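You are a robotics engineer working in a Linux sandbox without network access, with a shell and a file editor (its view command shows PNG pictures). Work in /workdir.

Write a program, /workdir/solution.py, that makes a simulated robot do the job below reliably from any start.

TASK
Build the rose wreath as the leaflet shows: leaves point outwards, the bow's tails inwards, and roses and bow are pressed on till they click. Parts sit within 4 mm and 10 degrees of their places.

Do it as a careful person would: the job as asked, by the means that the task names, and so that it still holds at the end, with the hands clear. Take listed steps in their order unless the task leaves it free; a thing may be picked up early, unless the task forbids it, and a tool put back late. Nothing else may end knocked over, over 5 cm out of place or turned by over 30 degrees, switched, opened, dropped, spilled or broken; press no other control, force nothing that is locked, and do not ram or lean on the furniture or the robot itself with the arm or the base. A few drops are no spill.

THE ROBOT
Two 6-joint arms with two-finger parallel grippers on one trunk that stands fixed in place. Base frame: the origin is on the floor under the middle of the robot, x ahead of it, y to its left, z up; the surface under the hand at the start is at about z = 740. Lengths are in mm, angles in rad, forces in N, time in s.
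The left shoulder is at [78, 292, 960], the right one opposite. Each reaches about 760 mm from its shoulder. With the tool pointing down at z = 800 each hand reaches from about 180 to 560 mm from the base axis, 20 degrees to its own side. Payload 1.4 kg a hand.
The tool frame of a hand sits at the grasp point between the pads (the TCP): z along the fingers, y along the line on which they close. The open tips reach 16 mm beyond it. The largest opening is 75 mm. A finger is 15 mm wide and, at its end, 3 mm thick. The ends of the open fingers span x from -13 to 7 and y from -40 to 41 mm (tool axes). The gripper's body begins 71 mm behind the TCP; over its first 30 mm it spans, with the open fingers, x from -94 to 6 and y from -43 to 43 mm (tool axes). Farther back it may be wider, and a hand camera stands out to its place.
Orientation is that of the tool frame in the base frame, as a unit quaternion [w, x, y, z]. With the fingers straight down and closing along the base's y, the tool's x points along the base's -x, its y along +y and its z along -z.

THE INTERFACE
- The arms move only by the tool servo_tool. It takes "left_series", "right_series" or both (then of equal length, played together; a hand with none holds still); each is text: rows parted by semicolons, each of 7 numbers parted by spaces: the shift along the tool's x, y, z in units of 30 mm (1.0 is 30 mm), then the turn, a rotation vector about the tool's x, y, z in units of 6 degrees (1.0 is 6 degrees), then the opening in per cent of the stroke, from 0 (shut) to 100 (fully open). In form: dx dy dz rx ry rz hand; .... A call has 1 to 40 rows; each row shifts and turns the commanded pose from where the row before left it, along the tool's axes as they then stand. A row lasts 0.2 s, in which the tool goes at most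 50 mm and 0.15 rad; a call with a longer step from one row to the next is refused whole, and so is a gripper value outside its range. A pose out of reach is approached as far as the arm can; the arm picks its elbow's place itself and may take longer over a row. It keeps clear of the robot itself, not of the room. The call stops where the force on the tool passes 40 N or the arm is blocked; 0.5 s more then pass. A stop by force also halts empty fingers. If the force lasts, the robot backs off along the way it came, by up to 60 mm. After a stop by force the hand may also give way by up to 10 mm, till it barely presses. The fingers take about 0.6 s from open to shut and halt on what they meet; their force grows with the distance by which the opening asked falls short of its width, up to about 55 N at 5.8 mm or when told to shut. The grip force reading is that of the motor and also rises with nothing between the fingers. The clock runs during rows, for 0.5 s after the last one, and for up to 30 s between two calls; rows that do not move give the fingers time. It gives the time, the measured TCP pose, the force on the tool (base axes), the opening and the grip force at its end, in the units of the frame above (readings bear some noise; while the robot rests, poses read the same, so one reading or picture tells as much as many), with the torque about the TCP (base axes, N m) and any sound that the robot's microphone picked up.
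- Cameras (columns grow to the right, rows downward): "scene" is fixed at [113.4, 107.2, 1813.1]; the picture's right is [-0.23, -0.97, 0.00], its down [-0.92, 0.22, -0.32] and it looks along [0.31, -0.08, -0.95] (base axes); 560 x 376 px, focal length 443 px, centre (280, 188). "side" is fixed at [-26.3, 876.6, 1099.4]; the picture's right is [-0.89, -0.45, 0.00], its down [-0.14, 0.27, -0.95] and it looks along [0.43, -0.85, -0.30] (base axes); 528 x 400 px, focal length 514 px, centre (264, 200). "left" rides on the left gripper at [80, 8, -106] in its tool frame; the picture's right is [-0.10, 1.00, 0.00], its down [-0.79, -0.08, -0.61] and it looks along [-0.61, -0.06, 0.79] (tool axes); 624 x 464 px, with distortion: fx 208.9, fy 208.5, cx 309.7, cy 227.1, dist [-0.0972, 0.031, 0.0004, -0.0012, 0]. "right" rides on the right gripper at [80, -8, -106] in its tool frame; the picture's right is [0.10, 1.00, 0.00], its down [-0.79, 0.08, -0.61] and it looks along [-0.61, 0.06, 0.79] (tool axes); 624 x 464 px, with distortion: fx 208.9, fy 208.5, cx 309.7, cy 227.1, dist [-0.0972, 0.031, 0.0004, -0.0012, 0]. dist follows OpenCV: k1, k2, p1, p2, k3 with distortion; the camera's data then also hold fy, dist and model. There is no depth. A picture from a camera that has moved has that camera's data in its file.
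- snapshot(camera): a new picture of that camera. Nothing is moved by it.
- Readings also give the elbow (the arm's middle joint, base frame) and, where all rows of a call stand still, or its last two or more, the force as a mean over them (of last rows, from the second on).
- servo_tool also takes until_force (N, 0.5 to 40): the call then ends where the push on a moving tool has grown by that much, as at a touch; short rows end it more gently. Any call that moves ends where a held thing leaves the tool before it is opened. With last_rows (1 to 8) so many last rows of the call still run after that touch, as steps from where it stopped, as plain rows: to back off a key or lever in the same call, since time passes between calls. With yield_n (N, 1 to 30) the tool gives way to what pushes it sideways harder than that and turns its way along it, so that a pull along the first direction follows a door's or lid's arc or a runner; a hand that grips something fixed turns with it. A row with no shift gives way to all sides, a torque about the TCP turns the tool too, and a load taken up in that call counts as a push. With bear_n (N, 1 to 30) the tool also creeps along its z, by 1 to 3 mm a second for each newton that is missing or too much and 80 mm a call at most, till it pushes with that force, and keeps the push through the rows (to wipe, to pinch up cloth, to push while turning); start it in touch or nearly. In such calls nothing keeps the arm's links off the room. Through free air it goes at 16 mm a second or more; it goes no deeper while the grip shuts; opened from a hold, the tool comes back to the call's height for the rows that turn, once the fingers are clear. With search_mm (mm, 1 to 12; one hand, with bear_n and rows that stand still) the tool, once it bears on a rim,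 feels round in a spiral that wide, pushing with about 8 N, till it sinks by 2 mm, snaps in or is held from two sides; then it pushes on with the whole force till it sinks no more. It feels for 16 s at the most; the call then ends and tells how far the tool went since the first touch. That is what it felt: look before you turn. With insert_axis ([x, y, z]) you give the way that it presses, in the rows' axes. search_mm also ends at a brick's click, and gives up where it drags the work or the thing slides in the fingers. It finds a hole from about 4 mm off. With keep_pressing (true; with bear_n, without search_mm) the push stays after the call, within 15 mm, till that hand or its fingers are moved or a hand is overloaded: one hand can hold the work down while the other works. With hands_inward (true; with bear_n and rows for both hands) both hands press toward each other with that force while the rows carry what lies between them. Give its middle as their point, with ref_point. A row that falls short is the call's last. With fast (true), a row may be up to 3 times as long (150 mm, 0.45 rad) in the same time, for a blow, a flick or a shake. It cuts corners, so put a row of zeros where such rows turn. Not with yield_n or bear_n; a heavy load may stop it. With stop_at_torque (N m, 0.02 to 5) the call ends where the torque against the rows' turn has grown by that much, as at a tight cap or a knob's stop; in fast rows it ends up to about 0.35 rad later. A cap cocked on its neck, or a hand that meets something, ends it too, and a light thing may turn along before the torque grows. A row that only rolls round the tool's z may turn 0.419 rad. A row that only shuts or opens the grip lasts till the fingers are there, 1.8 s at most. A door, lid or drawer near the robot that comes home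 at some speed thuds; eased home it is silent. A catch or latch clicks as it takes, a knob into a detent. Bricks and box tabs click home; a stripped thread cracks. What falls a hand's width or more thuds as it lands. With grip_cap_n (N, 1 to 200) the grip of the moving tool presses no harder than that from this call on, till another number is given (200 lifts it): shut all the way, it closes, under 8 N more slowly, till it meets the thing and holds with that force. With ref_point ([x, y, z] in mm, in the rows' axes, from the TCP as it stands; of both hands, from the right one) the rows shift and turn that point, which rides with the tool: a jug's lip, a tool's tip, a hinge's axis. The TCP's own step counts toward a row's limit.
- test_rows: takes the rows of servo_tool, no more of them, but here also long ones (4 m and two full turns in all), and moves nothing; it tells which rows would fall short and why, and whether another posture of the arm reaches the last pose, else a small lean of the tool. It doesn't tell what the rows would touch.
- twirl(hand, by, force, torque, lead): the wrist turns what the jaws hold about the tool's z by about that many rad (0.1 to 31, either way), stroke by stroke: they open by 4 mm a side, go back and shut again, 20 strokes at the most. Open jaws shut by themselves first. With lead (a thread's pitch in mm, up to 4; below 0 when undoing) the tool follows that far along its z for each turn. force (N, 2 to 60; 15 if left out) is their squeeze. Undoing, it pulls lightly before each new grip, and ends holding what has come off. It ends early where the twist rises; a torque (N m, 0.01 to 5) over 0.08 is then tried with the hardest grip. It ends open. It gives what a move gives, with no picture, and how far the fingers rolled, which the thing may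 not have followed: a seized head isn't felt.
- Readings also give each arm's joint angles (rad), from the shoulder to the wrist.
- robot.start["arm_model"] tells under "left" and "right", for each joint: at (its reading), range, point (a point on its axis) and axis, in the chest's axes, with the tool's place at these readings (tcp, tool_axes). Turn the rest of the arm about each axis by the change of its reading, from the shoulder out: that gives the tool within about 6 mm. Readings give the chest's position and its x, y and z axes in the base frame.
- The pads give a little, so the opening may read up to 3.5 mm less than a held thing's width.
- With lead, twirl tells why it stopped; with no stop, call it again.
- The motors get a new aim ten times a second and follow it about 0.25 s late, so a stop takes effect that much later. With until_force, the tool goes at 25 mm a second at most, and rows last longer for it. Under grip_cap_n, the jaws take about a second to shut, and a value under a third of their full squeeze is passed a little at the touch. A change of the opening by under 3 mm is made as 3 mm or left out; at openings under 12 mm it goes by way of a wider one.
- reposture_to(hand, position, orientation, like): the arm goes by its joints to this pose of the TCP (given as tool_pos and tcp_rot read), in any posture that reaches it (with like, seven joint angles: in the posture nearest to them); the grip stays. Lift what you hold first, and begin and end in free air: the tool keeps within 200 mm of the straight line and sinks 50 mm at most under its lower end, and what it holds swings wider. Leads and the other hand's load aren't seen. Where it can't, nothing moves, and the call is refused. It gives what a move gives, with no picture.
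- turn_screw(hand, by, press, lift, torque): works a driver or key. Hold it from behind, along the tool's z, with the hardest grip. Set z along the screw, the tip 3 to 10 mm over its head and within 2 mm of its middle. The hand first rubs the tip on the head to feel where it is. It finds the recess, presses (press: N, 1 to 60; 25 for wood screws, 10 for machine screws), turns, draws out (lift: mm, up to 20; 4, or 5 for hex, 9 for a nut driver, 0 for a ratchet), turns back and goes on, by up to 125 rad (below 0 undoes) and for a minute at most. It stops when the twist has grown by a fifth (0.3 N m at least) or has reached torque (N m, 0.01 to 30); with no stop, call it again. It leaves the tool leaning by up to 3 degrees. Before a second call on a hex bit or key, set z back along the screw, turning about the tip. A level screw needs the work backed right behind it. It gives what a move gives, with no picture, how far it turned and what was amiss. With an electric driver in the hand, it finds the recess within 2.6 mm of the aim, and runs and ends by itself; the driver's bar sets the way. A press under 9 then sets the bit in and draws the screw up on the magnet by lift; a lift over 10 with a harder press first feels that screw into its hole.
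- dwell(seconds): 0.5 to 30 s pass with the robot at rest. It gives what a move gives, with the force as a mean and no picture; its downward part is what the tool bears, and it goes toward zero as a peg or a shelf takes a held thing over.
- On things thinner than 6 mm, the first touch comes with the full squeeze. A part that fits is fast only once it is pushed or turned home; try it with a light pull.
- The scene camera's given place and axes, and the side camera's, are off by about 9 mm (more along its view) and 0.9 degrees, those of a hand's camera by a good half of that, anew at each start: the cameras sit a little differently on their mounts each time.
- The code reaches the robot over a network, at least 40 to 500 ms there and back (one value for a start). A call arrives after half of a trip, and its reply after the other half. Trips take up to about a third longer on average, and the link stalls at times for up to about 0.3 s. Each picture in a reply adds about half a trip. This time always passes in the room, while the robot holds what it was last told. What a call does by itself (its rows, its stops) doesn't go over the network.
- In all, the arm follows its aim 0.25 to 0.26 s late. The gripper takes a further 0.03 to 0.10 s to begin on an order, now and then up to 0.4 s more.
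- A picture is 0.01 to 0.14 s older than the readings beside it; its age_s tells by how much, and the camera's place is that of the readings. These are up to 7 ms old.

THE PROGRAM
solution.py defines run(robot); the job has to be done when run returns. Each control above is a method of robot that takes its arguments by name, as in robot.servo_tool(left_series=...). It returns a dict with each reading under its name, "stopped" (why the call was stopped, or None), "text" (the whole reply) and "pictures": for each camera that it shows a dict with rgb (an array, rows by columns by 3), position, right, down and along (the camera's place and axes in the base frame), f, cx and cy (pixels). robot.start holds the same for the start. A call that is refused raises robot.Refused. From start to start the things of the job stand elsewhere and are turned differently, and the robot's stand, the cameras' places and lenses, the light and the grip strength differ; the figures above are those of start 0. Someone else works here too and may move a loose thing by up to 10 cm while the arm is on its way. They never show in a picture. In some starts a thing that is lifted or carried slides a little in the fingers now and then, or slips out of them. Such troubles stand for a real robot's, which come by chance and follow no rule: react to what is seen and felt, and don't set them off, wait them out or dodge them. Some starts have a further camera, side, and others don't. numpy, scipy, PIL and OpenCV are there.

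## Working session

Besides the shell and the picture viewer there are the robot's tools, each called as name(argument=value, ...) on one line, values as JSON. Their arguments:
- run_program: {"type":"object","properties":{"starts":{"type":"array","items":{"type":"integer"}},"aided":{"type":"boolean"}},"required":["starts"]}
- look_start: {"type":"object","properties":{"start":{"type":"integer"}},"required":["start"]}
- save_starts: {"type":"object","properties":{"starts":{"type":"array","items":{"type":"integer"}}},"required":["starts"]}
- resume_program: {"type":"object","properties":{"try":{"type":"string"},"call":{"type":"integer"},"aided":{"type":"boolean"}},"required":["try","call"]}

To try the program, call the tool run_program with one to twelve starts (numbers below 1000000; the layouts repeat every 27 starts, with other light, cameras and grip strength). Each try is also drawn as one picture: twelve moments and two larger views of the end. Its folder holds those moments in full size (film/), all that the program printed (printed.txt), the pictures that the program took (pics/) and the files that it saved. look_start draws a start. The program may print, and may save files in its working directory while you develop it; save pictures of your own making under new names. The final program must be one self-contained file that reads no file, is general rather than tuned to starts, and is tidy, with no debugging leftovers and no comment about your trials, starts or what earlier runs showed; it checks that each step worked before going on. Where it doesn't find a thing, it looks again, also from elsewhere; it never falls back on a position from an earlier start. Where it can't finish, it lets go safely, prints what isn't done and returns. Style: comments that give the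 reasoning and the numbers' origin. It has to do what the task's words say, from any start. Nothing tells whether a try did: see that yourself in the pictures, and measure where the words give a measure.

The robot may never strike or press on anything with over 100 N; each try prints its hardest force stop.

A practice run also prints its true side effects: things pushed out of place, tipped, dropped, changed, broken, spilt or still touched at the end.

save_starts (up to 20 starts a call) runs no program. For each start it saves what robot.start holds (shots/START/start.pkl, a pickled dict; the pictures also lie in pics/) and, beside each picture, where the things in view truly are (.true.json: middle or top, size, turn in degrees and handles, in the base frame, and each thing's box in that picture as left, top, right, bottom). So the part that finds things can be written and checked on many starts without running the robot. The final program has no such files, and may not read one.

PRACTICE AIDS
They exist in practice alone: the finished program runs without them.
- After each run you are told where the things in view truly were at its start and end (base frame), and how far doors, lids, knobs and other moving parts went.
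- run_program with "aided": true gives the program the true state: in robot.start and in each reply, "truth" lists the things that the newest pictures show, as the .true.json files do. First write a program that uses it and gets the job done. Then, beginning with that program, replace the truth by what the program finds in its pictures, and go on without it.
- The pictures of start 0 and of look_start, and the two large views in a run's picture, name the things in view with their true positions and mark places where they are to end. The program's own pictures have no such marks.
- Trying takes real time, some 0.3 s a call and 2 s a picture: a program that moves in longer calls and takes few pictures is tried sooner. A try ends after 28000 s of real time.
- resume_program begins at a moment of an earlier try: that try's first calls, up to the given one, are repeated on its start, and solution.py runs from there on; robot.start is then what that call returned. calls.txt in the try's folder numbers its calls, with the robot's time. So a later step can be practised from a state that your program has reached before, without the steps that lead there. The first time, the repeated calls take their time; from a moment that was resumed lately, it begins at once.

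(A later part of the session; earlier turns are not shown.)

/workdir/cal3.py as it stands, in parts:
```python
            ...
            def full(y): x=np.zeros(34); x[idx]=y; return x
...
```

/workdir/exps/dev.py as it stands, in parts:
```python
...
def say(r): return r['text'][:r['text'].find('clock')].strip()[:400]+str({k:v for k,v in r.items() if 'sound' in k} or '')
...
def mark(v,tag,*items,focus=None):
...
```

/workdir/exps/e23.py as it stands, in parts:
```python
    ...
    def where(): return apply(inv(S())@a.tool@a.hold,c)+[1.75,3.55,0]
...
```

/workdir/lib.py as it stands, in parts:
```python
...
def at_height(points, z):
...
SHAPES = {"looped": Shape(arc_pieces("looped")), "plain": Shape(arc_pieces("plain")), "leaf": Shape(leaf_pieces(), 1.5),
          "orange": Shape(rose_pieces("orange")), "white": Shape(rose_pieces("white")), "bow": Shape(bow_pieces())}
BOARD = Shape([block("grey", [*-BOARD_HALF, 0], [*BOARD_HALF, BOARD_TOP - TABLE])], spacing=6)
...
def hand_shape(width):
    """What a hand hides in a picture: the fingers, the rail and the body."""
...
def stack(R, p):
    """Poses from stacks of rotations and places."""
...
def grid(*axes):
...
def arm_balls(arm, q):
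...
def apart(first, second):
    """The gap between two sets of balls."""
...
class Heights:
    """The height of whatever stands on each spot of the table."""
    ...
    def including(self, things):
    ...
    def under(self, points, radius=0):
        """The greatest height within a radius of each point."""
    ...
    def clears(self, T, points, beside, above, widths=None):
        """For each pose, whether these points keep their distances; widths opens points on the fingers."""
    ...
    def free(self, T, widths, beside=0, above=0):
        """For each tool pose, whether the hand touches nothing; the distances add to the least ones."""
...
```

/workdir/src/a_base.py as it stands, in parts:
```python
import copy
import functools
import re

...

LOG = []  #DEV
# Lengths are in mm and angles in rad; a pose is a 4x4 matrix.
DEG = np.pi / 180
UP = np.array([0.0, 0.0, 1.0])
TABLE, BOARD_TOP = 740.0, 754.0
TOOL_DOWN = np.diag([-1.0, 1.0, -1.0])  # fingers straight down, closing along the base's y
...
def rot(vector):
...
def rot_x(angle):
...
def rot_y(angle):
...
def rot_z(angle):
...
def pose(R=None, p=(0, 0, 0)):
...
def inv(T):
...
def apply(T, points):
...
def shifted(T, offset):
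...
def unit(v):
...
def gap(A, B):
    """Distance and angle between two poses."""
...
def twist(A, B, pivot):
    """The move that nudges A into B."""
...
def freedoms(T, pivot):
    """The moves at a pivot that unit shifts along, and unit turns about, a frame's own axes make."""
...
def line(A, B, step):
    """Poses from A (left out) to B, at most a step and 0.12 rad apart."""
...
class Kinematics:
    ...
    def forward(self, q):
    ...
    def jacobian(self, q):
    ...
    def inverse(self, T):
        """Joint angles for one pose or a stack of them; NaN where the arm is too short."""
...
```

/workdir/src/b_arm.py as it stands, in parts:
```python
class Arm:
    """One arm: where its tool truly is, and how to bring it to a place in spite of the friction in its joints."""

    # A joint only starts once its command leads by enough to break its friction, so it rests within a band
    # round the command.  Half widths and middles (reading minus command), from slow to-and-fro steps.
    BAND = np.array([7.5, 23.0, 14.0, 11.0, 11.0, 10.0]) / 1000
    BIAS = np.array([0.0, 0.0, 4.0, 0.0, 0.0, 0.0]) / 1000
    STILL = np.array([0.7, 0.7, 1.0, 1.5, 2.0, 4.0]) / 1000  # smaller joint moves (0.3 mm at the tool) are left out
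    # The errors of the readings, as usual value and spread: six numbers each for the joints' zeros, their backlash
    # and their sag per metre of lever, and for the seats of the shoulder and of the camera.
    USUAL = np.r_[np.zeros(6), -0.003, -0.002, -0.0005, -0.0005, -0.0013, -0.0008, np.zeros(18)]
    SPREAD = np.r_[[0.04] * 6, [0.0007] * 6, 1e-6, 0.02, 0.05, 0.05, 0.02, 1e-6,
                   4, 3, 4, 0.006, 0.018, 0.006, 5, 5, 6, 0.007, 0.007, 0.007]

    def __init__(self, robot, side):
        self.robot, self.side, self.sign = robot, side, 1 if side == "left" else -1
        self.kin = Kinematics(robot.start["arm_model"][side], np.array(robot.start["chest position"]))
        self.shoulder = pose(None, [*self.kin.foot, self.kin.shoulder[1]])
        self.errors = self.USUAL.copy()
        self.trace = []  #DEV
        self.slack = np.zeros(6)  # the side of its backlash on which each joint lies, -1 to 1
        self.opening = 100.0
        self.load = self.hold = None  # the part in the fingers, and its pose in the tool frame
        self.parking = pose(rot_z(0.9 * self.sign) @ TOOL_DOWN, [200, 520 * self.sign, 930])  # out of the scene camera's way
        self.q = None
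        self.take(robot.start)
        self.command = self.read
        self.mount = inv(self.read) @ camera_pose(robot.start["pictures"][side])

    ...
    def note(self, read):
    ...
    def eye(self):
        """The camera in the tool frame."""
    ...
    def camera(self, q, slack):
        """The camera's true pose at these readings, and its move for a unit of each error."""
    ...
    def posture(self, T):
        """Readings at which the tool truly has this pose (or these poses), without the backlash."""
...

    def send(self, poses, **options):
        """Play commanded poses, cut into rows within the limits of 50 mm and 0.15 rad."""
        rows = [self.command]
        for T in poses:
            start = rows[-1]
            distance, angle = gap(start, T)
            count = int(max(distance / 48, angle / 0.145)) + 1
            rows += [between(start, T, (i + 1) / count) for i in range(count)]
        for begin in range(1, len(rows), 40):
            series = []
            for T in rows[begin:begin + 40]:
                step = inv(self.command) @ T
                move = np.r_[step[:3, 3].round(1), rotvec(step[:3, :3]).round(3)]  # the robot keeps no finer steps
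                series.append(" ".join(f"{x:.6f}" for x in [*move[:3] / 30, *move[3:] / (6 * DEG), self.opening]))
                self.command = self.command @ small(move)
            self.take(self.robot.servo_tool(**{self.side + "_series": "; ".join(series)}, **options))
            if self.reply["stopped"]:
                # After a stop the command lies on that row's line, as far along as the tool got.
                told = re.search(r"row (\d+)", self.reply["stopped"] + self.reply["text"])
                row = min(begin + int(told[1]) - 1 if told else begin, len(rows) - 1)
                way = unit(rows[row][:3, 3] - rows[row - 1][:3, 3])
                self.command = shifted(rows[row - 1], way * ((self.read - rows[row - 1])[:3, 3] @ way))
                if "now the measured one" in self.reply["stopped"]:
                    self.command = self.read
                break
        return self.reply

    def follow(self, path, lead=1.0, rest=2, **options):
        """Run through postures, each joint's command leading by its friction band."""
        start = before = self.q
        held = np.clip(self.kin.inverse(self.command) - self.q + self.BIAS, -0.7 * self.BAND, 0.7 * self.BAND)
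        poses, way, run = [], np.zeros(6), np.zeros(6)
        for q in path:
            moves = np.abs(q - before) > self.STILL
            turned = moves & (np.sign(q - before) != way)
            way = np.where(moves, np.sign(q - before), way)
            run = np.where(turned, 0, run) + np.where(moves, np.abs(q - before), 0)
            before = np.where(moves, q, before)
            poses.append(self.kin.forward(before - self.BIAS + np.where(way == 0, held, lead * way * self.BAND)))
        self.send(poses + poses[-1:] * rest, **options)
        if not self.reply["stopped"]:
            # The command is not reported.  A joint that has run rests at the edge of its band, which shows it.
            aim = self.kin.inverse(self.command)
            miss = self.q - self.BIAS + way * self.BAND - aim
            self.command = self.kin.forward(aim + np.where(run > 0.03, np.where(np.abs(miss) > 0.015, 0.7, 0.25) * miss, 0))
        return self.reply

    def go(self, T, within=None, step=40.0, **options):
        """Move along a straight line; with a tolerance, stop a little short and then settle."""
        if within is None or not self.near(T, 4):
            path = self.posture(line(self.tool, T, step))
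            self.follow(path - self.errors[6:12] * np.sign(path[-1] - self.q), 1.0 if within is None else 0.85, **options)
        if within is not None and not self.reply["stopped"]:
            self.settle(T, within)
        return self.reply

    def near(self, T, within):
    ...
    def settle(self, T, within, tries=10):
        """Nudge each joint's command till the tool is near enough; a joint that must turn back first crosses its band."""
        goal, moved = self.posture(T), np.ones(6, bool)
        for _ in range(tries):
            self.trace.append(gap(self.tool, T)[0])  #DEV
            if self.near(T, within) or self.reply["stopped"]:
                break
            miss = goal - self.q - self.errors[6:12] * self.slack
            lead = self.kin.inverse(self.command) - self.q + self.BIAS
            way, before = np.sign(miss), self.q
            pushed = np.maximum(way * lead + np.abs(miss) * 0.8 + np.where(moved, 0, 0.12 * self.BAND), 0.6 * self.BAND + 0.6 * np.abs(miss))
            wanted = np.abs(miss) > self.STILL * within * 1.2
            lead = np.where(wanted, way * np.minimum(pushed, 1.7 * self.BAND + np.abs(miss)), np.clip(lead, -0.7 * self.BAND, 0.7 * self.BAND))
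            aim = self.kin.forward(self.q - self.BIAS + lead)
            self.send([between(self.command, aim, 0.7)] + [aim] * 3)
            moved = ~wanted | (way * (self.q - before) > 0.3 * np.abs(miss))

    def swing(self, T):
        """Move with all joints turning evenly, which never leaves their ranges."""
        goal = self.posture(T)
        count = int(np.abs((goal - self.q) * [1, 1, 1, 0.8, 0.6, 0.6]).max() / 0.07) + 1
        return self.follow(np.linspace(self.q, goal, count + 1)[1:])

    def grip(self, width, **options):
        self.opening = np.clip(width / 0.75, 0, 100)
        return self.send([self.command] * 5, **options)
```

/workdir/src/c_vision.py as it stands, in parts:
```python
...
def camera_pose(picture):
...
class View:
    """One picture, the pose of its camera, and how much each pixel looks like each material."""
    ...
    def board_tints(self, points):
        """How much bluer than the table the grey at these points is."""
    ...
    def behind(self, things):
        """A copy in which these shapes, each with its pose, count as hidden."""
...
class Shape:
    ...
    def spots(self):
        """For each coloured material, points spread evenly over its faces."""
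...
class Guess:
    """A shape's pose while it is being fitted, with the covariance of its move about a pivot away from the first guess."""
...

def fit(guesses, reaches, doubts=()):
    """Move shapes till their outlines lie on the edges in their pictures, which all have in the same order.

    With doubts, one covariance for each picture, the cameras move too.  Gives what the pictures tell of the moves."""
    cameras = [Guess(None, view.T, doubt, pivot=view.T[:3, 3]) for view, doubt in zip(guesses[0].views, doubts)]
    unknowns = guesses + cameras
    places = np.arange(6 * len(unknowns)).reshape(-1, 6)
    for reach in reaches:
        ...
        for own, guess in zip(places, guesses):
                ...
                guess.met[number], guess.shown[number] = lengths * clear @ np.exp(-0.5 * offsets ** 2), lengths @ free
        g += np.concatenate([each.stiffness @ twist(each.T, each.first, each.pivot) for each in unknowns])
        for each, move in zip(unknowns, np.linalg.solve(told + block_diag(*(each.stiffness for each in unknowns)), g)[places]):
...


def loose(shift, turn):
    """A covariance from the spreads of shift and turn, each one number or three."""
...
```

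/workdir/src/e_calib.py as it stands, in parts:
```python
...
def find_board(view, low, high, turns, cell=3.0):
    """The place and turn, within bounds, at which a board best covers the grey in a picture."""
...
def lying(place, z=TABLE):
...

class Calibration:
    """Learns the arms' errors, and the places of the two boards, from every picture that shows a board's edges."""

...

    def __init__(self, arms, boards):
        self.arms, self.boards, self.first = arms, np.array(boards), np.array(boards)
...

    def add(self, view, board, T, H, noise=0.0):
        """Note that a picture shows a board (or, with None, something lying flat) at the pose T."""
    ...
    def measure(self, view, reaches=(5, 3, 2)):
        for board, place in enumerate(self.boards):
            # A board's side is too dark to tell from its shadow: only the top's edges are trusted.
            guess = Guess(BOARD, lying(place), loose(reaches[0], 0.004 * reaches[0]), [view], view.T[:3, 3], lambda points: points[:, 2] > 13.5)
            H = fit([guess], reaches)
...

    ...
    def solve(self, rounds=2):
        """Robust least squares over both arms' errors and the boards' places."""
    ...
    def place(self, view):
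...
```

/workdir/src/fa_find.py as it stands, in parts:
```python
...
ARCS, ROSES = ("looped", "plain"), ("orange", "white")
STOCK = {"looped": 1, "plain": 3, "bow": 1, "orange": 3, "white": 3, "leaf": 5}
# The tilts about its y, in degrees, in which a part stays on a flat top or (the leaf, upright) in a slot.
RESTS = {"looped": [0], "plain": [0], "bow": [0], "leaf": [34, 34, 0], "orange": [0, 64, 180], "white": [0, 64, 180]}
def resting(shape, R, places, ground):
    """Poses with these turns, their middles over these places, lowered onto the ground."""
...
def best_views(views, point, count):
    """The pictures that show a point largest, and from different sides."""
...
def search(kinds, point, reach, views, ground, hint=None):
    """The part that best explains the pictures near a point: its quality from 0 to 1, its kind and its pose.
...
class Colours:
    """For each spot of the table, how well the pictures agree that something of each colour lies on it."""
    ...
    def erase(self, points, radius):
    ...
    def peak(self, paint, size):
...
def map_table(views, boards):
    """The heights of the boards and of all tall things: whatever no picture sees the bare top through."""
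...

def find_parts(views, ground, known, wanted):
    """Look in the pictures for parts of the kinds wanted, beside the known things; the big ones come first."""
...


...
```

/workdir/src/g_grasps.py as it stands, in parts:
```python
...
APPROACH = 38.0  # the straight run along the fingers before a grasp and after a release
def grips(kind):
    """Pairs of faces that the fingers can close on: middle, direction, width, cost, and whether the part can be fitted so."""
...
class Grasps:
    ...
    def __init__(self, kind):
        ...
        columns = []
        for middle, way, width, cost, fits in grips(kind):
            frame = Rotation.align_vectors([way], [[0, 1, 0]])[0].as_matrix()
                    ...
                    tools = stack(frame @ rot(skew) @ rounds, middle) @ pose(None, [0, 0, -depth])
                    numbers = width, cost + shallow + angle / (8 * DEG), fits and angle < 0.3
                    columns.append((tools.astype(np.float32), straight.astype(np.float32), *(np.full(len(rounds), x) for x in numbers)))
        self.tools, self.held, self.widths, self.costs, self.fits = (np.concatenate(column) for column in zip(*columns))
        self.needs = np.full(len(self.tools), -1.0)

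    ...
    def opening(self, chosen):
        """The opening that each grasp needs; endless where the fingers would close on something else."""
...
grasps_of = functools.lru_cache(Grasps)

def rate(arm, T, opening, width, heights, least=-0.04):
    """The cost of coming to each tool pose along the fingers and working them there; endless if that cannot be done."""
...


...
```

```bash
cd /workdir && python3 - <<'EOF'
# ---- arm: stops raise Trouble; straight press
s=open('src/b_arm.py').read()
s=s.replace('''class Arm:
''','''# ---------------------------------------------------------------- the arms

class Trouble(Exception):
    """A step did not work; it is begun again from a fresh look."""


class Arm:
''',1)
a=s.index('            if self.reply["stopped"]:\n                # After a stop'); b=s.index('    def follow(')
s=s[:a]+'''            if self.reply["stopped"]:
                self.stopped(rows[begin - 1:])

    def stopped(self, rows):
        """After a stop the command is the measured pose, or lies on that row's line as far along as the tool got."""
        why, self.command = self.reply["stopped"], self.read
        told = re.search(r"row (\\d+)", why)
        if told and "measured" not in why:
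            start, end = rows[min(int(told[1]), len(rows) - 1) - 1:][:2]
            way = unit(end[:3, 3] - start[:3, 3])
            self.command = shifted(start, way * ((self.read - start)[:3, 3] @ way))
        self.dropped |= "left the tool" in why
        raise Trouble(why)

'''+s[b:]
a=s.index('        if not self.reply["stopped"]:\n            # The command is not'); b=s.index('    def go(')
s=s[:a]+'''        # The command is not reported.  A joint that has run rests at the edge of its band, which shows it.
        aim = self.kin.inverse(self.command)
        miss = self.q - self.BIAS + way * self.BAND - aim
        self.command = self.kin.forward(aim + np.where(run > 0.03, np.where(np.abs(miss) > 0.015, 0.7, 0.25) * miss, 0) * (not touching))

'''+s[b:]
s=s.replace("def follow(self, path, lead=1.0, rest=2, **options):","def follow(self, path, lead=1.0, rest=2, touching=False):").replace("self.send(poses + poses[-1:] * rest, **options)","self.send(poses + poses[-1:] * rest)")
s=s.replace("def send(self, poses, **options):","def send(self, poses):").replace('"; ".join(series)}, **options))','"; ".join(series)}))')
s=s.replace("def go(self, T, within=None, step=40.0, **options):","def go(self, T, within=None, step=40.0, touching=False):").replace("1.0 if within is None else 0.85, **options)","1.0 if within is None else 0.85, touching=touching)")
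s=s.replace('''        if within is not None and not self.reply["stopped"]:
            self.settle(T, within)
        return self.reply
''','''        if within is not None:
            self.settle(T, within)
''').replace('if self.near(T, within) or self.reply["stopped"]:','if self.near(T, within):').replace("        return self.follow(np.linspace","        self.follow(np.linspace")
a=s.index('    def grip(')
s=s[:a]+'''    def grip(self, width):
        self.opening = np.clip(width / 0.75, 0, 100)
        self.send([self.command] * 5)

    def press(self, forces):
        """Push straight down, harder and harder, and tell whether something snapped.

        Each joint is commanded just as far past its place as its share of the load needs, so the wrist does not tilt."""
        rest, heard = self.q, False
        load = -self.kin.jacobian(rest)[2] / 1000 / self.STIFFNESS
        for force in forces:
            self.send([self.kin.forward(rest + force * load)] * 5)
            print('      press', force, self.force.round(1), ((self.q - rest) * 1000).round(), self.reply.get("heard"))  #DEV
            heard = bool(re.search("snap|click", str(self.reply.get("heard"))))
            if heard:
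                break
        self.send([self.kin.forward(rest)] * 4)
        return heard
'''
s=s.replace('''    STILL = np.array''','''    STIFFNESS = np.array([80.0, 80, 80, 20, 10, 10])  # N m per rad, from the torques read while pressing
    STILL = np.array''')
s=s.replace("self.load = self.hold = None  # the part in the fingers, and its pose in the tool frame","self.load = self.hold = self.grasp = None  # the part in the fingers, its pose in the tool frame, and the grasp's number\n        self.dropped = False")
open('src/b_arm.py','w').write(s)

# ---- fit: ties between shapes
s=open('src/c_vision.py').read()
s=s.replace("def fit(guesses, reaches, doubts=()):","def fit(guesses, reaches, doubts=(), ties=()):")
s=s.replace("the cameras move too.  Gives what the pictures tell of the moves.\"\"\"","the cameras move too.  A tie is the numbers of two shapes with the same\n    pivot, a frame on each and the covariance of the one in the other.  Gives what the pictures tell of the moves.\"\"\"")
s=s.replace('''        g += np.concatenate([each.stiffness''','''        for i, j, first, second, play in ties:
            A, B, pivot = guesses[i].T @ first, guesses[j].T @ second, guesses[i].pivot
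            weight, J = np.linalg.inv(freedoms(A, pivot) @ play @ freedoms(A, pivot).T), np.zeros((6, places.size))
            J[:, places[i]], J[:, places[j]] = np.eye(6), -np.eye(6)
            told, g = told + J.T @ weight @ J, g + J.T @ weight @ twist(A, B, pivot)
        g += np.concatenate([each.stiffness''')
open('src/c_vision.py','w').write(s)

# ---- grasps: cheap effort + lazy collision checks
s=open('src/g_grasps.py').read()
a=s.index('def rate(')
s=s[:a]+'''def effort(arm, T, width, least):
    """What it costs an arm to work at each tool pose; endless if a joint has less room than the least."""
    costs = np.full(len(T), np.inf)
    likely = np.flatnonzero((T[:, 2, 2] < -0.5) & (T[:, 2, 3] + 16 * T[:, 2, 2] - np.abs(T[:, 2, 1]) * (width / 2 + 3) > TABLE))
    if len(likely):
        room = np.minimum(arm.room(T[likely]), arm.room(T[likely] @ pose(None, [0, 0, -APPROACH])))
        # The joints' jitter grows as the arm nears a stop or stretches out.
        costs[likely] = np.where(room > least, 5 * np.maximum(0.2 - room, 0) + 2 * (1 + T[likely, 2, 2]), np.inf)
    return costs


def hindrance(T, opening, width, heights):
    """What the things around add to that, when the hand comes in along its fingers and shuts them."""
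    back = [T @ pose(None, [0, 0, -APPROACH * share]) for share in (0.3, 0.65, 1)]
    good = np.isfinite(opening)
    for poses, widths in ((T, opening), (T, width), *((poses, opening) for poses in back)):
        good[good] = heights.free(poses[good], widths[good])
    roomy = good.copy()
    roomy[good] = heights.free(T[good], opening[good], beside=4) & heights.free(back[0][good], opening[good], 4, 3)
    return np.where(good, 0.8 * ~roomy, np.inf)


def takes(arm, grasps, P, chosen, tools, heights, least=-0.04, extra=None):
    """For each pose of a part and each chosen grasp: the least cost over the part's turns, and the tool pose that has it.

    Where an extra cost for each pair is given, only the cheapest pair of all is sure to be worked out."""
    T = (P[:, None, None] @ grasps.turns @ tools[:, None]).astype(np.float32)
    shape, T = T.shape[:3], T.reshape(-1, 4, 4)
    numbers = np.broadcast_to(chosen[:, None], shape).ravel()
    bounds = effort(arm, T, grasps.widths[numbers], least) + (0 if extra is None else np.repeat(extra.ravel(), shape[2]))
    order, costs = np.argsort(bounds)[:np.isfinite(bounds).sum()], np.full(len(T), np.inf)
    for begin in range(0, len(order), 500):
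        some = order[begin:begin + 500]
        if extra is not None and costs.min() <= bounds[some[0]]:
            break
        costs[some] = bounds[some] + hindrance(T[some], grasps.opening(numbers[some]), grasps.widths[numbers[some]], heights)
    best = costs.reshape(shape).argmin(2) + shape[2] * np.arange(shape[0] * shape[1]).reshape(shape[:2])
    return costs[best], T[best].astype(float)


def varied(tools, costs, count):
    """The cheapest of each bunch of grasps that point alike."""
    order, cell = np.argsort(costs)[:np.isfinite(costs).sum()], 0.15
    while len(order) > count:
        features = np.c_[tools[order, :3, 2] / cell, tools[order, :3, 0] / 1.2, tools[order, :3, 3] / (150 * cell)]
        order, cell = order[np.sort(np.unique(features.round(), axis=0, return_index=True)[1])], cell * 1.3
        if cell > 1:
            break
    return order[:count]


class Planner:
    """Works out the next move for one loose part: to a seat, or to a spot from which it can be brought there."""

    DETOUR = 3.0  # the cost of putting a part down and taking it up again

    def __init__(self, arms, part, seats, heights, spots, direct):
        self.arms, self.part, self.seats, self.heights, self.spots, self.direct = arms, part, seats, heights, spots, direct
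        self.grasps = grasps_of(part.kind)

    def seating(self, arm, chosen, tools):
        costs, T = takes(arm, self.grasps, self.seats, chosen, tools, self.heights, 0.06)
        return np.where(self.grasps.fits[chosen], costs, np.inf), T

    def onward(self, P):
        """What it will cost to go on from each pose."""
        grasps, best = self.grasps, np.full(len(P), np.inf)
        plain = np.flatnonzero(grasps.fits & (grasps.costs < 0.55))
        for arm in self.arms:
            rest = self.seating(arm, plain, grasps.held[plain])[0].min(0) + grasps.costs[plain]
            some = varied(grasps.tools[plain], rest, 20)
            if len(some):
                costs, _ = takes(arm, grasps, P, plain[some], grasps.tools[plain[some]], self.heights, 0.05)
                best = np.minimum(best, (costs + rest[some]).min(1))
        # Where one more detour is needed, nearer and more upright is better.
        distance = np.linalg.norm(P[:, :2, 3] - self.seats[:, :2, 3].mean(0), axis=1)
        return np.minimum(best, 1.5 * self.DETOUR + distance / 100 + 2 * (1 - P[:, 2, 2]))

    @functools.cached_property
    def releases(self):
        """Poses in which the part may be let go, and what each costs; it may lean, as long as it falls the right way."""
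        kind, poses, costs = self.part.kind, [], []
        tilts = [0, 64] if kind in ROSES and self.part.T[2, 2] < 0.9 else RESTS[kind][:1]
        for tilt in tilts if len(self.spots) else ():
            yaws = np.arange(0, 360, 360 if kind in ROSES and not tilt else 30) * DEG
            R = np.tile([rot_z(yaw) for yaw in yaws], (len(self.spots), 1, 1))
            places = np.repeat(self.spots[:, :2], len(yaws), 0)
            onward = self.onward(resting(self.part.shape, R @ rot_y(tilt * DEG), places, self.heights)) + np.repeat(self.spots[:, 2], len(yaws))
            for lean in [(0, 0), (0, 18), (0, -18), (18, 0), (-18, 0)]:
                poses.append(resting(self.part.shape, R @ rot(np.r_[lean, 0] * DEG) @ rot_y(tilt * DEG), places, self.heights))
                costs.append(self.DETOUR + onward + 1.2 * any(lean))
        return np.reshape(poses and np.concatenate(poses), (-1, 4, 4)) + pose(0, 1.5 * UP) * [[1], [1], [1], [0]], np.ravel(costs and np.concatenate(costs))

    def deliver(self, arm, chosen, tools, spent):
        """The cheapest end for any of some grasps: the cost, the grasp's place in the list, the tool's pose and the seat's number."""
        best = (np.inf, None, None, None)
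        if self.direct:
            costs, T = self.seating(arm, chosen, tools)
            seat, i = np.unravel_index((costs + spent).argmin(), costs.shape)
            best = (costs[seat, i] + spent[i], i, T[seat, i], seat)
        if best[0] > spent.min() + self.DETOUR + 0.5 and len(self.releases[0]):
            some = varied(tools, spent, 36)
            costs, T = takes(arm, self.grasps, self.releases[0], chosen[some], tools[some], self.heights, 0, self.releases[1][:, None] + spent[some])
            spot, i = np.unravel_index(costs.argmin(), costs.shape)
            best = min(best, (costs[spot, i], some[i], T[spot, i], None), key=lambda each: each[0])
        return best

    def plan(self):
        """The cost of the whole move, the arm, the grasp and the tool's pose at the part; awkward grasps are only tried in need."""
        grasps, best = self.grasps, (np.inf, None, None, None)
        for low, high in ((0, 0.7), (0.7, 2.4), (2.4, 9)):
            if best[0] < low + self.DETOUR + 1:
                break
            chosen, options = np.flatnonzero((grasps.costs >= low) & (grasps.costs < high)), []
            for arm in self.arms:
                (costs,), (T,) = takes(arm, grasps, self.part.T[None], chosen, grasps.tools[chosen], self.heights)
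                spent = costs + grasps.costs[chosen] + 1.5 * np.array([(arm.side, grasps.grip[i]) in self.part.failed for i in chosen])
                good = varied(grasps.tools[chosen], spent, 250)
                options += [(spent[good].min(), arm, chosen[good], spent[good], T[good])] if len(good) else []
            for least, arm, numbers, spent, T in sorted(options, key=lambda option: option[0]):
                if least < best[0]:
                    cost, i, _, _ = self.deliver(arm, numbers, grasps.held[numbers], spent)
                    best = (cost, arm, numbers[i], T[i]) if cost < best[0] else best
        return best
'''
s=s.replace("for middle, way, width, cost, fits in grips(kind):","for grip, (middle, way, width, cost, fits) in enumerate(grips(kind)):")
s=s.replace("fits and angle < 0.3\n","fits and angle < 0.3, grip\n").replace("self.costs, self.fits = (","self.costs, self.fits, self.grip = (")
s=s.replace("return np.reshape(poses and np.concatenate(poses), (-1, 4, 4)) + pose(0, 1.5 * UP) * [[1], [1], [1], [0]], np.ravel(costs and np.concatenate(costs))","return pose(None, 1.5 * UP) @ np.concatenate(poses), np.concatenate(costs)").replace("for tilt in tilts if len(self.spots) else ():","for tilt in tilts:").replace("+ 0.5 and len(self.releases[0]):","+ 0.5 and len(self.spots):")
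open('src/g_grasps.py','w').write(s)
EOF
cat > src/h_bench.py <<'EOF'
# ---------------------------------------------------------------- the bench: moving about and looking

class Part:
    """One of the sixteen parts; once it sits on an arc, its pose follows that arc's."""

    def __init__(self, kind, T):
        self.kind, self.shape, self.host, self.local = kind, SHAPES[kind], None, T
        self.seat, self.setbacks, self.failed = None, 0, set()

    @property
    def T(self):
        return self.local if self.host is None else self.host.T @ self.local

    @T.setter
    def T(self, T):
        self.local = T if self.host is None else inv(self.host.T) @ T

    @property
    def middle(self):
        return apply(self.T, self.shape.middle)


class Bench:
    """Both arms, and what is known of the table and the things on it."""

    def __init__(self, robot):
        self.robot = robot
        self.arms = [Arm(robot, "left"), Arm(robot, "right")]
        self.parts, self.ground, self.calibration, self.scene_pose = [], Heights(), None, None
        self.tints = {}  # for each camera, the colours of the table and of the boards

    def other(self, arm):
        return self.arms[arm is self.arms[0]]

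    def nearest_arm(self, point):
        return min(self.arms, key=lambda arm: np.linalg.norm(arm.kin.foot - point[:2]))

    def things(self, *skipped):
        skipped += tuple(arm.load for arm in self.arms)
        return [(part.shape, part.T) for part in self.parts if part not in skipped]

    def around(self, point, *skipped):
        return [(shape, T) for shape, T in self.things(*skipped) if np.linalg.norm(apply(T, shape.middle) - point) < 190]

    def heights(self, *skipped):
        return self.ground.including(self.things(*skipped))

    def airspace(self):
        """The heights for moving about: a part, 33 mm high, may lie anywhere, since things get moved unseen."""
        return Heights(np.maximum(self.heights().top, np.minimum(self.ground.top, BOARD_TOP) + 33))

    # ---- moving

    def route(self, arm, goal, heights, balls=None):
        """The lowest free way to a pose: up, across with the joints turning evenly, and down."""
        start, seat = arm.tool, arm.seat()
        low, high = sorted((start[2, 3], goal[2, 3]))
        for level in (low, high, *(high + rise for rise in (12, 25, 40, 60, 90, 130, 190))):
            first, last = (self.raised(arm, T, level) for T in (start, goal))
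            ends = arm.kin.inverse(inv(seat) @ np.array([first, last]))
            if np.isnan(ends).any():
                continue
            count = int(np.abs((ends[1] - ends[0]) * [1, 1, 1, 0.8, 0.6, 0.6]).max() / 0.04) + 1
            swept = np.array([seat @ arm.kin.forward(q) for q in np.linspace(*ends, 2 * (count // 2) + 3)])
            even = swept.copy()
            even[:, 2, 3] = np.linspace(first[2, 3], last[2, 3], len(even))
            for across in (even, swept):
                # The tool strays by about a centimetre on the move.
                if arm.room(across).min() > -0.1 and heights.free(across, max(arm.width, arm.opening * 0.75), 12, 7).all() \
                        and (not arm.load or heights.clears(across @ arm.hold, arm.load.shape.sparse, 14, 8).all()):
                    legs = [(start, first, line(start, first, 25)), (first, last, across[2::2]), (last, goal, line(last, goal, 25))]
                    legs = [arm.posture(leg) for A, B, leg in legs if gap(A, B)[0] + 100 * gap(A, B)[1] > 1]
                    least = balls and min(10, apart(arm_balls(arm, arm.q), balls) - 3)
                    if not any(np.isnan(leg).any() for leg in legs) and \
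                            (not balls or all(apart(arm_balls(arm, q), balls) > least for leg in legs for q in leg)):
                        return legs
        return None

    def raised(self, arm, T, level):
        """A pose lifted to a level; an arm that is nearly stretched out draws in as it rises."""
        rise, inward = max(0, level - T[2, 3]), unit(np.r_[arm.kin.foot - T[:2, 3], 0])
        options = np.array([shifted(T, rise * (UP + share * inward)) for share in (0, 0.25, 0.5, 0.8)])
        return options[np.minimum(arm.room(options), min(0, arm.room(T) - 0.01)).argmax()]

    def travel(self, arm, goal):
        other, heights = self.other(arm), self.airspace()
        legs = self.route(arm, goal, heights, arm_balls(other, other.q))
        if legs is None and goal is not arm.parking and self.route(arm, goal, heights) is not None:
            self.park(arm if other.load else other)
            legs = self.route(arm, goal, heights, arm_balls(other, other.q))
        if legs is None:
            raise Trouble("no free way for the %s arm" % arm.side)
        for leg in legs:
            arm.follow(leg, rest=1)

    def park(self, arm):
        if gap(arm.tool, arm.parking)[0] > 40:
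            self.travel(arm, arm.parking)

    # ---- looking

    def snap(self, arm, learn=False):
        """A picture by a hand's camera; the boards' edges in it can refine the calibration."""
        reply = self.robot.snapshot(camera=arm.side)
        picture = reply["pictures"][arm.side]
        arm.note(camera_pose(picture) @ inv(arm.mount))
        view = View(picture, arm.camera(arm.q, arm.slack)[0], *self.tints.get(arm.side, ()))
        view.arm, view.q, view.slack, view.width = arm, arm.q, arm.slack, arm.width
        view = view.behind([(hand_shape(round(each.width)), each.tool) for each in self.arms])
        if learn:
            self.calibration.measure(view.behind(self.things()))
            self.calibration.solve(1)
            view.T = arm.camera(arm.q, arm.slack)[0]
        note(self, view, reply)  #DEV
        return view

    def overview(self):
        """A picture by the scene camera, with both arms out of its way."""
        for arm in self.arms:
            self.park(arm)
        return View(self.robot.snapshot(camera="scene")["pictures"]["scene"], self.scene_pose, *self.tints.get("scene", ()))

    def viewpoint(self, arm, target, distances, wish, heights, sightlines):
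        """A free pose from which the camera has a clear sight of a point; wish gives the cost of each direction to look from."""
        azimuth = np.arctan2(*(target[:2] - arm.kin.foot)[::-1])
        out, side, roll = grid(np.arange(-0.5, 1.3, 0.2), np.arange(-0.9, 0.91, 0.3), np.arange(-1.8, 1.9, 0.36)).T
        R = Rotation.from_euler("ZYX", np.c_[azimuth + 0 * out, -out, side]).as_matrix() @ \
            Rotation.from_rotvec(np.outer(roll, UP)).as_matrix() @ TOOL_DOWN
        # The fingers hide the lower half of the picture; these directions lie in the upper one.
        sights = [distance * unit(np.array([a, b, 1.0])) for distance in distances for a in (-0.3, -0.17) for b in (-0.4, 0, 0.4)]
        T = np.concatenate([stack(R, target - R @ (arm.eye[:3, 3] + sight)) for sight in sights])
        T = T[arm.room(T) > 0.06]
        offsets = (T @ arm.eye)[:, :3, 3] - target
        costs = wish(unit(offsets)) + np.linalg.norm(offsets, axis=1) / 250 + 0.08 * np.abs(arm.posture(T) - arm.q).max(1) if len(T) else []
        other = self.other(arm)
        balls = arm_balls(other, other.q) if other.load else None
        order = np.argsort(costs)
        for some in np.array_split(order, len(order) // 300 + 1):
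            rays = target + offsets[some, None] * np.linspace(0.22, 1, 16)[:, None]
            good = heights.free(T[some], 75, 20, 12) & (rays[..., 2] > sightlines.under(rays, 4)).all(1)
            for i, ray in zip(some[good], rays[good]):
                # The hand that is watched still has to sink and lean, hence the wide berth.
                if not balls or apart(arm_balls(arm, arm.posture(T[i])), balls) > 40 and \
                        apart((ray, np.zeros(len(ray))), (balls[0][1:], 0.62 * balls[1][1:])) > 0:
                    return costs[i], T[i]
        return np.inf, None

    def view_of(self, target, wish, arms, distances=(165, 215, 290), learn=True):
        """A picture of a point, by the first of the arms that can get one."""
        heights, sightlines = self.airspace(), self.heights()
        for arm in arms:
            _, T = self.viewpoint(arm, target, distances, wish, heights, sightlines)
            if T is not None and self.route(arm, T, heights) is not None:
                self.travel(arm, T)
                return self.snap(arm, learn)
        raise Trouble("no viewpoint")

    def close_views(self, point, count=2):
        """Pictures of a point from steeply above, and then from other sides."""
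        arm, views = self.nearest_arm(point), []
        for _ in range(count):
            had = unit(np.reshape([view.T[:3, 3] - point for view in views], (-1, 3)))
            wish = lambda ways: 3 * np.maximum(ways @ had.T - 0.6, 0).sum(1) + np.abs(ways[:, 2] - (0.65 if views else 0.9)) * (1 if views else 3)
            views.append(self.view_of(point, wish, [arm, self.other(arm)]))
        return views

    # ---- getting to know the table

    def calibrate(self):
        """Find the two boards from above, learn the arms' errors from pictures of them, and map the table."""
        for arm in self.arms:
            arm.swing(arm.parking)
        scene, turns = self.overview(), np.arange(-24, 25, 2) * DEG
        first = find_board(scene, (280, -560), (620, 680), turns)[1]
        sides = ((-620, first[1] - 380), (first[1] + 380, 740))  # the gap between the boards is wider than the wreath
        second = max((find_board(scene, (280, low), (620, high), turns) for low, high in sides if low < high), key=lambda found: found[0])[1]
        boards = sorted((first, second), key=lambda place: -place[1])
        self.calibration, views = Calibration(self.arms, boards), []
        for arm, own in zip(self.arms, boards):
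            for between_boards, distance, roll, out, side in Calibration.POSTURES:
                target = np.r_[np.mean(boards, 0)[:2] if between_boards else own[:2], TABLE]
                azimuth = np.arctan2(*(target[:2] - arm.kin.foot)[::-1])
                R = np.array([rot_z(azimuth) @ rot_y(-out - more) @ rot_x(side * arm.sign) @ rot_z(roll * arm.sign) @ TOOL_DOWN
                              for more in np.arange(0, 0.8, 0.1)])
                T = stack(R, target - R @ (arm.eye[:3, 3] + distance * np.array([-0.2, 0, 0.98])))
                for reachable in T[arm.room(T) > 0.1][:1]:
                    arm.swing(reachable)
                    views.append(self.snap(arm))
            arm.swing(arm.parking)
        self.calibration.start(views)
        boards = self.calibration.boards
        guesses = [Guess(BOARD, lying(place), loose(1e-3, 1e-5), [scene], trust=on_top) for place in boards]
        fit(guesses, (12, 8, 5, 3, 2, 2), [loose(12, 0.016)])
        scene.T = self.scene_pose = guesses[0].views[0].T
        points = np.vstack([apply(lying(place, BOARD_TOP), at_height(grid(*[np.arange(-100, 101, 8)] * 2), 0)) for place in boards])
        for name, own in (("scene", [scene]), *((arm.side, [view for view in views if view.arm is arm]) for arm in self.arms)):
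            board = np.median(np.concatenate([view.board_tints(points) for view in own]))
            self.tints[name] = np.median([view.wood for view in own], 0), board
            for view in own:
                view.board = board
        self.ground = map_table([scene] + views, boards)
        return [scene] + views

    def missing(self):
        return [kind for kind, count in STOCK.items() for _ in range(count - sum(part.kind == kind for part in self.parts))]

    def recount(self, views):
        """Find missing parts in some pictures; whatever is doubtful in them gets a closer look."""
        find_parts(views, self.ground, self.things, self.missing, self.close_views, lambda kind, T: self.parts.append(Part(kind, T)))

    def hunt(self):
        """Look all over the table for missing parts."""
        views, boards = [self.overview()], self.calibration.boards
        for y in np.linspace(boards[0, 1] + 130, boards[1, 1] - 190, 4):
            for x in boards[:, 0].mean() + np.array([-130, 170]):
                point = np.array([x, y, BOARD_TOP]) + np.r_[np.random.uniform(-30, 30, 2), 0]
                with contextlib.suppress(Trouble):
                    views.append(self.view_of(point, lambda ways: 3 - 3 * ways[:, 2], [self.nearest_arm(point)], (270, 330)))
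        self.recount(views)

    def inspect(self, part):
        """Measure a loose part's pose from near by; if it is not there any more, look for it."""
        views = self.close_views(part.middle)
        for last in (False, True):
            near = [view.behind(self.around(part.middle, part)) for view in views]
            quality, _, T = search([part.kind], part.middle, 12, near, self.heights(part), part.T)
            mark(views, "look %.2f" % quality, (part.kind, T))  #DEV
            if quality > (FOUND if last else SURE):
                part.T = T
                return
            if not last:
                views += self.close_views(part.middle, 3)[1:]
        self.parts.remove(part)
        self.recount(views)
        raise Trouble("the %s is not where it was" % NAMES[part.kind])
EOF
python3 - <<'EOF'
s=open('/workdir/src/fa_find.py').read()
a=s.index('def find_parts(')
s=s[:a]+'''def find_parts(views, ground, known, missing, closer, add):
    """Look in the pictures for the missing parts, beside the known things; the big ones come first.

    known and missing give the present lists, closer takes near pictures of a point, and add notes a find."""
    colours = Colours(views, ground)
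    for doubtful, (kinds, paint, size) in itertools.product((False, True), (
            (ARCS, "green", 20), (["bow"], "red", 12), (["orange"], "orange", 11), (["white"], "white", 11), (["leaf"], "green", 10))):
        left = copy.deepcopy(colours)
        for _ in range(sum(kind in kinds for kind in missing()) + 3):
            if not set(kinds) & set(missing()):
                break
            for shape, T in known():
                left.erase(apply(T, shape.sparse), 8)
            heat, spot = left.peak(paint, size)
            if heat < (0.12 if kinds is not ARCS else 0.3):
                break
            point = np.r_[spot, ground.under(spot) + 13]
            left.erase(point[None], 2 * size)
            things, some = [(shape, T) for shape, T in known() if np.linalg.norm(apply(T, shape.middle) - point) < 190], []
            with contextlib.suppress(Trouble):
                some = [view.behind(things) for view in (closer(point, 3) if doubtful else best_views(views, point, 5))]
            quality, kind, T = search(kinds, point, 35 if kinds is ARCS else 16, some, ground.including(things)) if len(some) > 1 else (0, None, None)
            say("  find", kind, spot, "heat %.2f quality %.2f" % (heat, quality), "close" * doubtful, getattr(search, "last", 0))  #DEV
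            mark(some * doubtful, "find %.2f" % quality, (kind, T))  #DEV
            if quality > (FOUND if doubtful else SURE) and kind in missing():
                add(kind, T)
'''
s=s.replace('''STOCK = {''','''NAMES = {"looped": "looped arc", "plain": "plain arc", "leaf": "leaf", "orange": "orange rose", "white": "white rose", "bow": "bow"}
FOUND, SURE = 0.53, 0.63  # qualities of a find: the right part and pose get 0.6 to 0.85, anything else 0.55 at most
STOCK = {''',1)
open('/workdir/src/fa_find.py','w').write(s)
s=open('/workdir/src/a_base.py').read()
s=s.replace("import copy\nimport functools\n","import contextlib\nimport copy\nimport functools\nimport itertools\n").replace("LOG = []  #DEV\n","def say(*a): pass  #DEV\ndef mark(*a, **k): pass  #DEV\ndef note(*a): pass  #DEV\n")
open('/workdir/src/a_base.py','w').write(s)
s=open('/workdir/src/e_calib.py').read()
s=s.replace("            # A board's side is too dark to tell from its shadow: only the top's edges are trusted.\n","").replace("lambda points: points[:, 2] > 13.5)","on_top)")
s=s.replace('''class Calibration:''','''def on_top(points):
    """A board's side is too dark to tell from its shadow: only the top's edges are trusted."""
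    return points[:, 2] > 13.5


class Calibration:''')
s=s.replace('''    def __init__(self, arms, boards):''','''    # Postures that spread each joint widely: whether the camera aims between the boards or at the arm's own one,
    # its distance, and the tool's roll, outward lean and sideways lean.  All keep the hand 120 mm above the table.
    POSTURES = ((0, 340, 0, 0.25, 0), (0, 290, 1.5, 0.45, 0.2), (0, 330, 0.7, 0.1, -0.3), (0, 260, -0.6, 0.55, 0.1),
                (0, 330, -1.5, 0.2, 0.3), (1, 300, -0.8, 0.3, -0.25), (1, 250, 0.1, 0.1, 0), (1, 330, 1.3, 0.5, 0.15))

    def __init__(self, arms, boards):''')
open('/workdir/src/e_calib.py','w').write(s)
EOF
```

```text
(no output)
```

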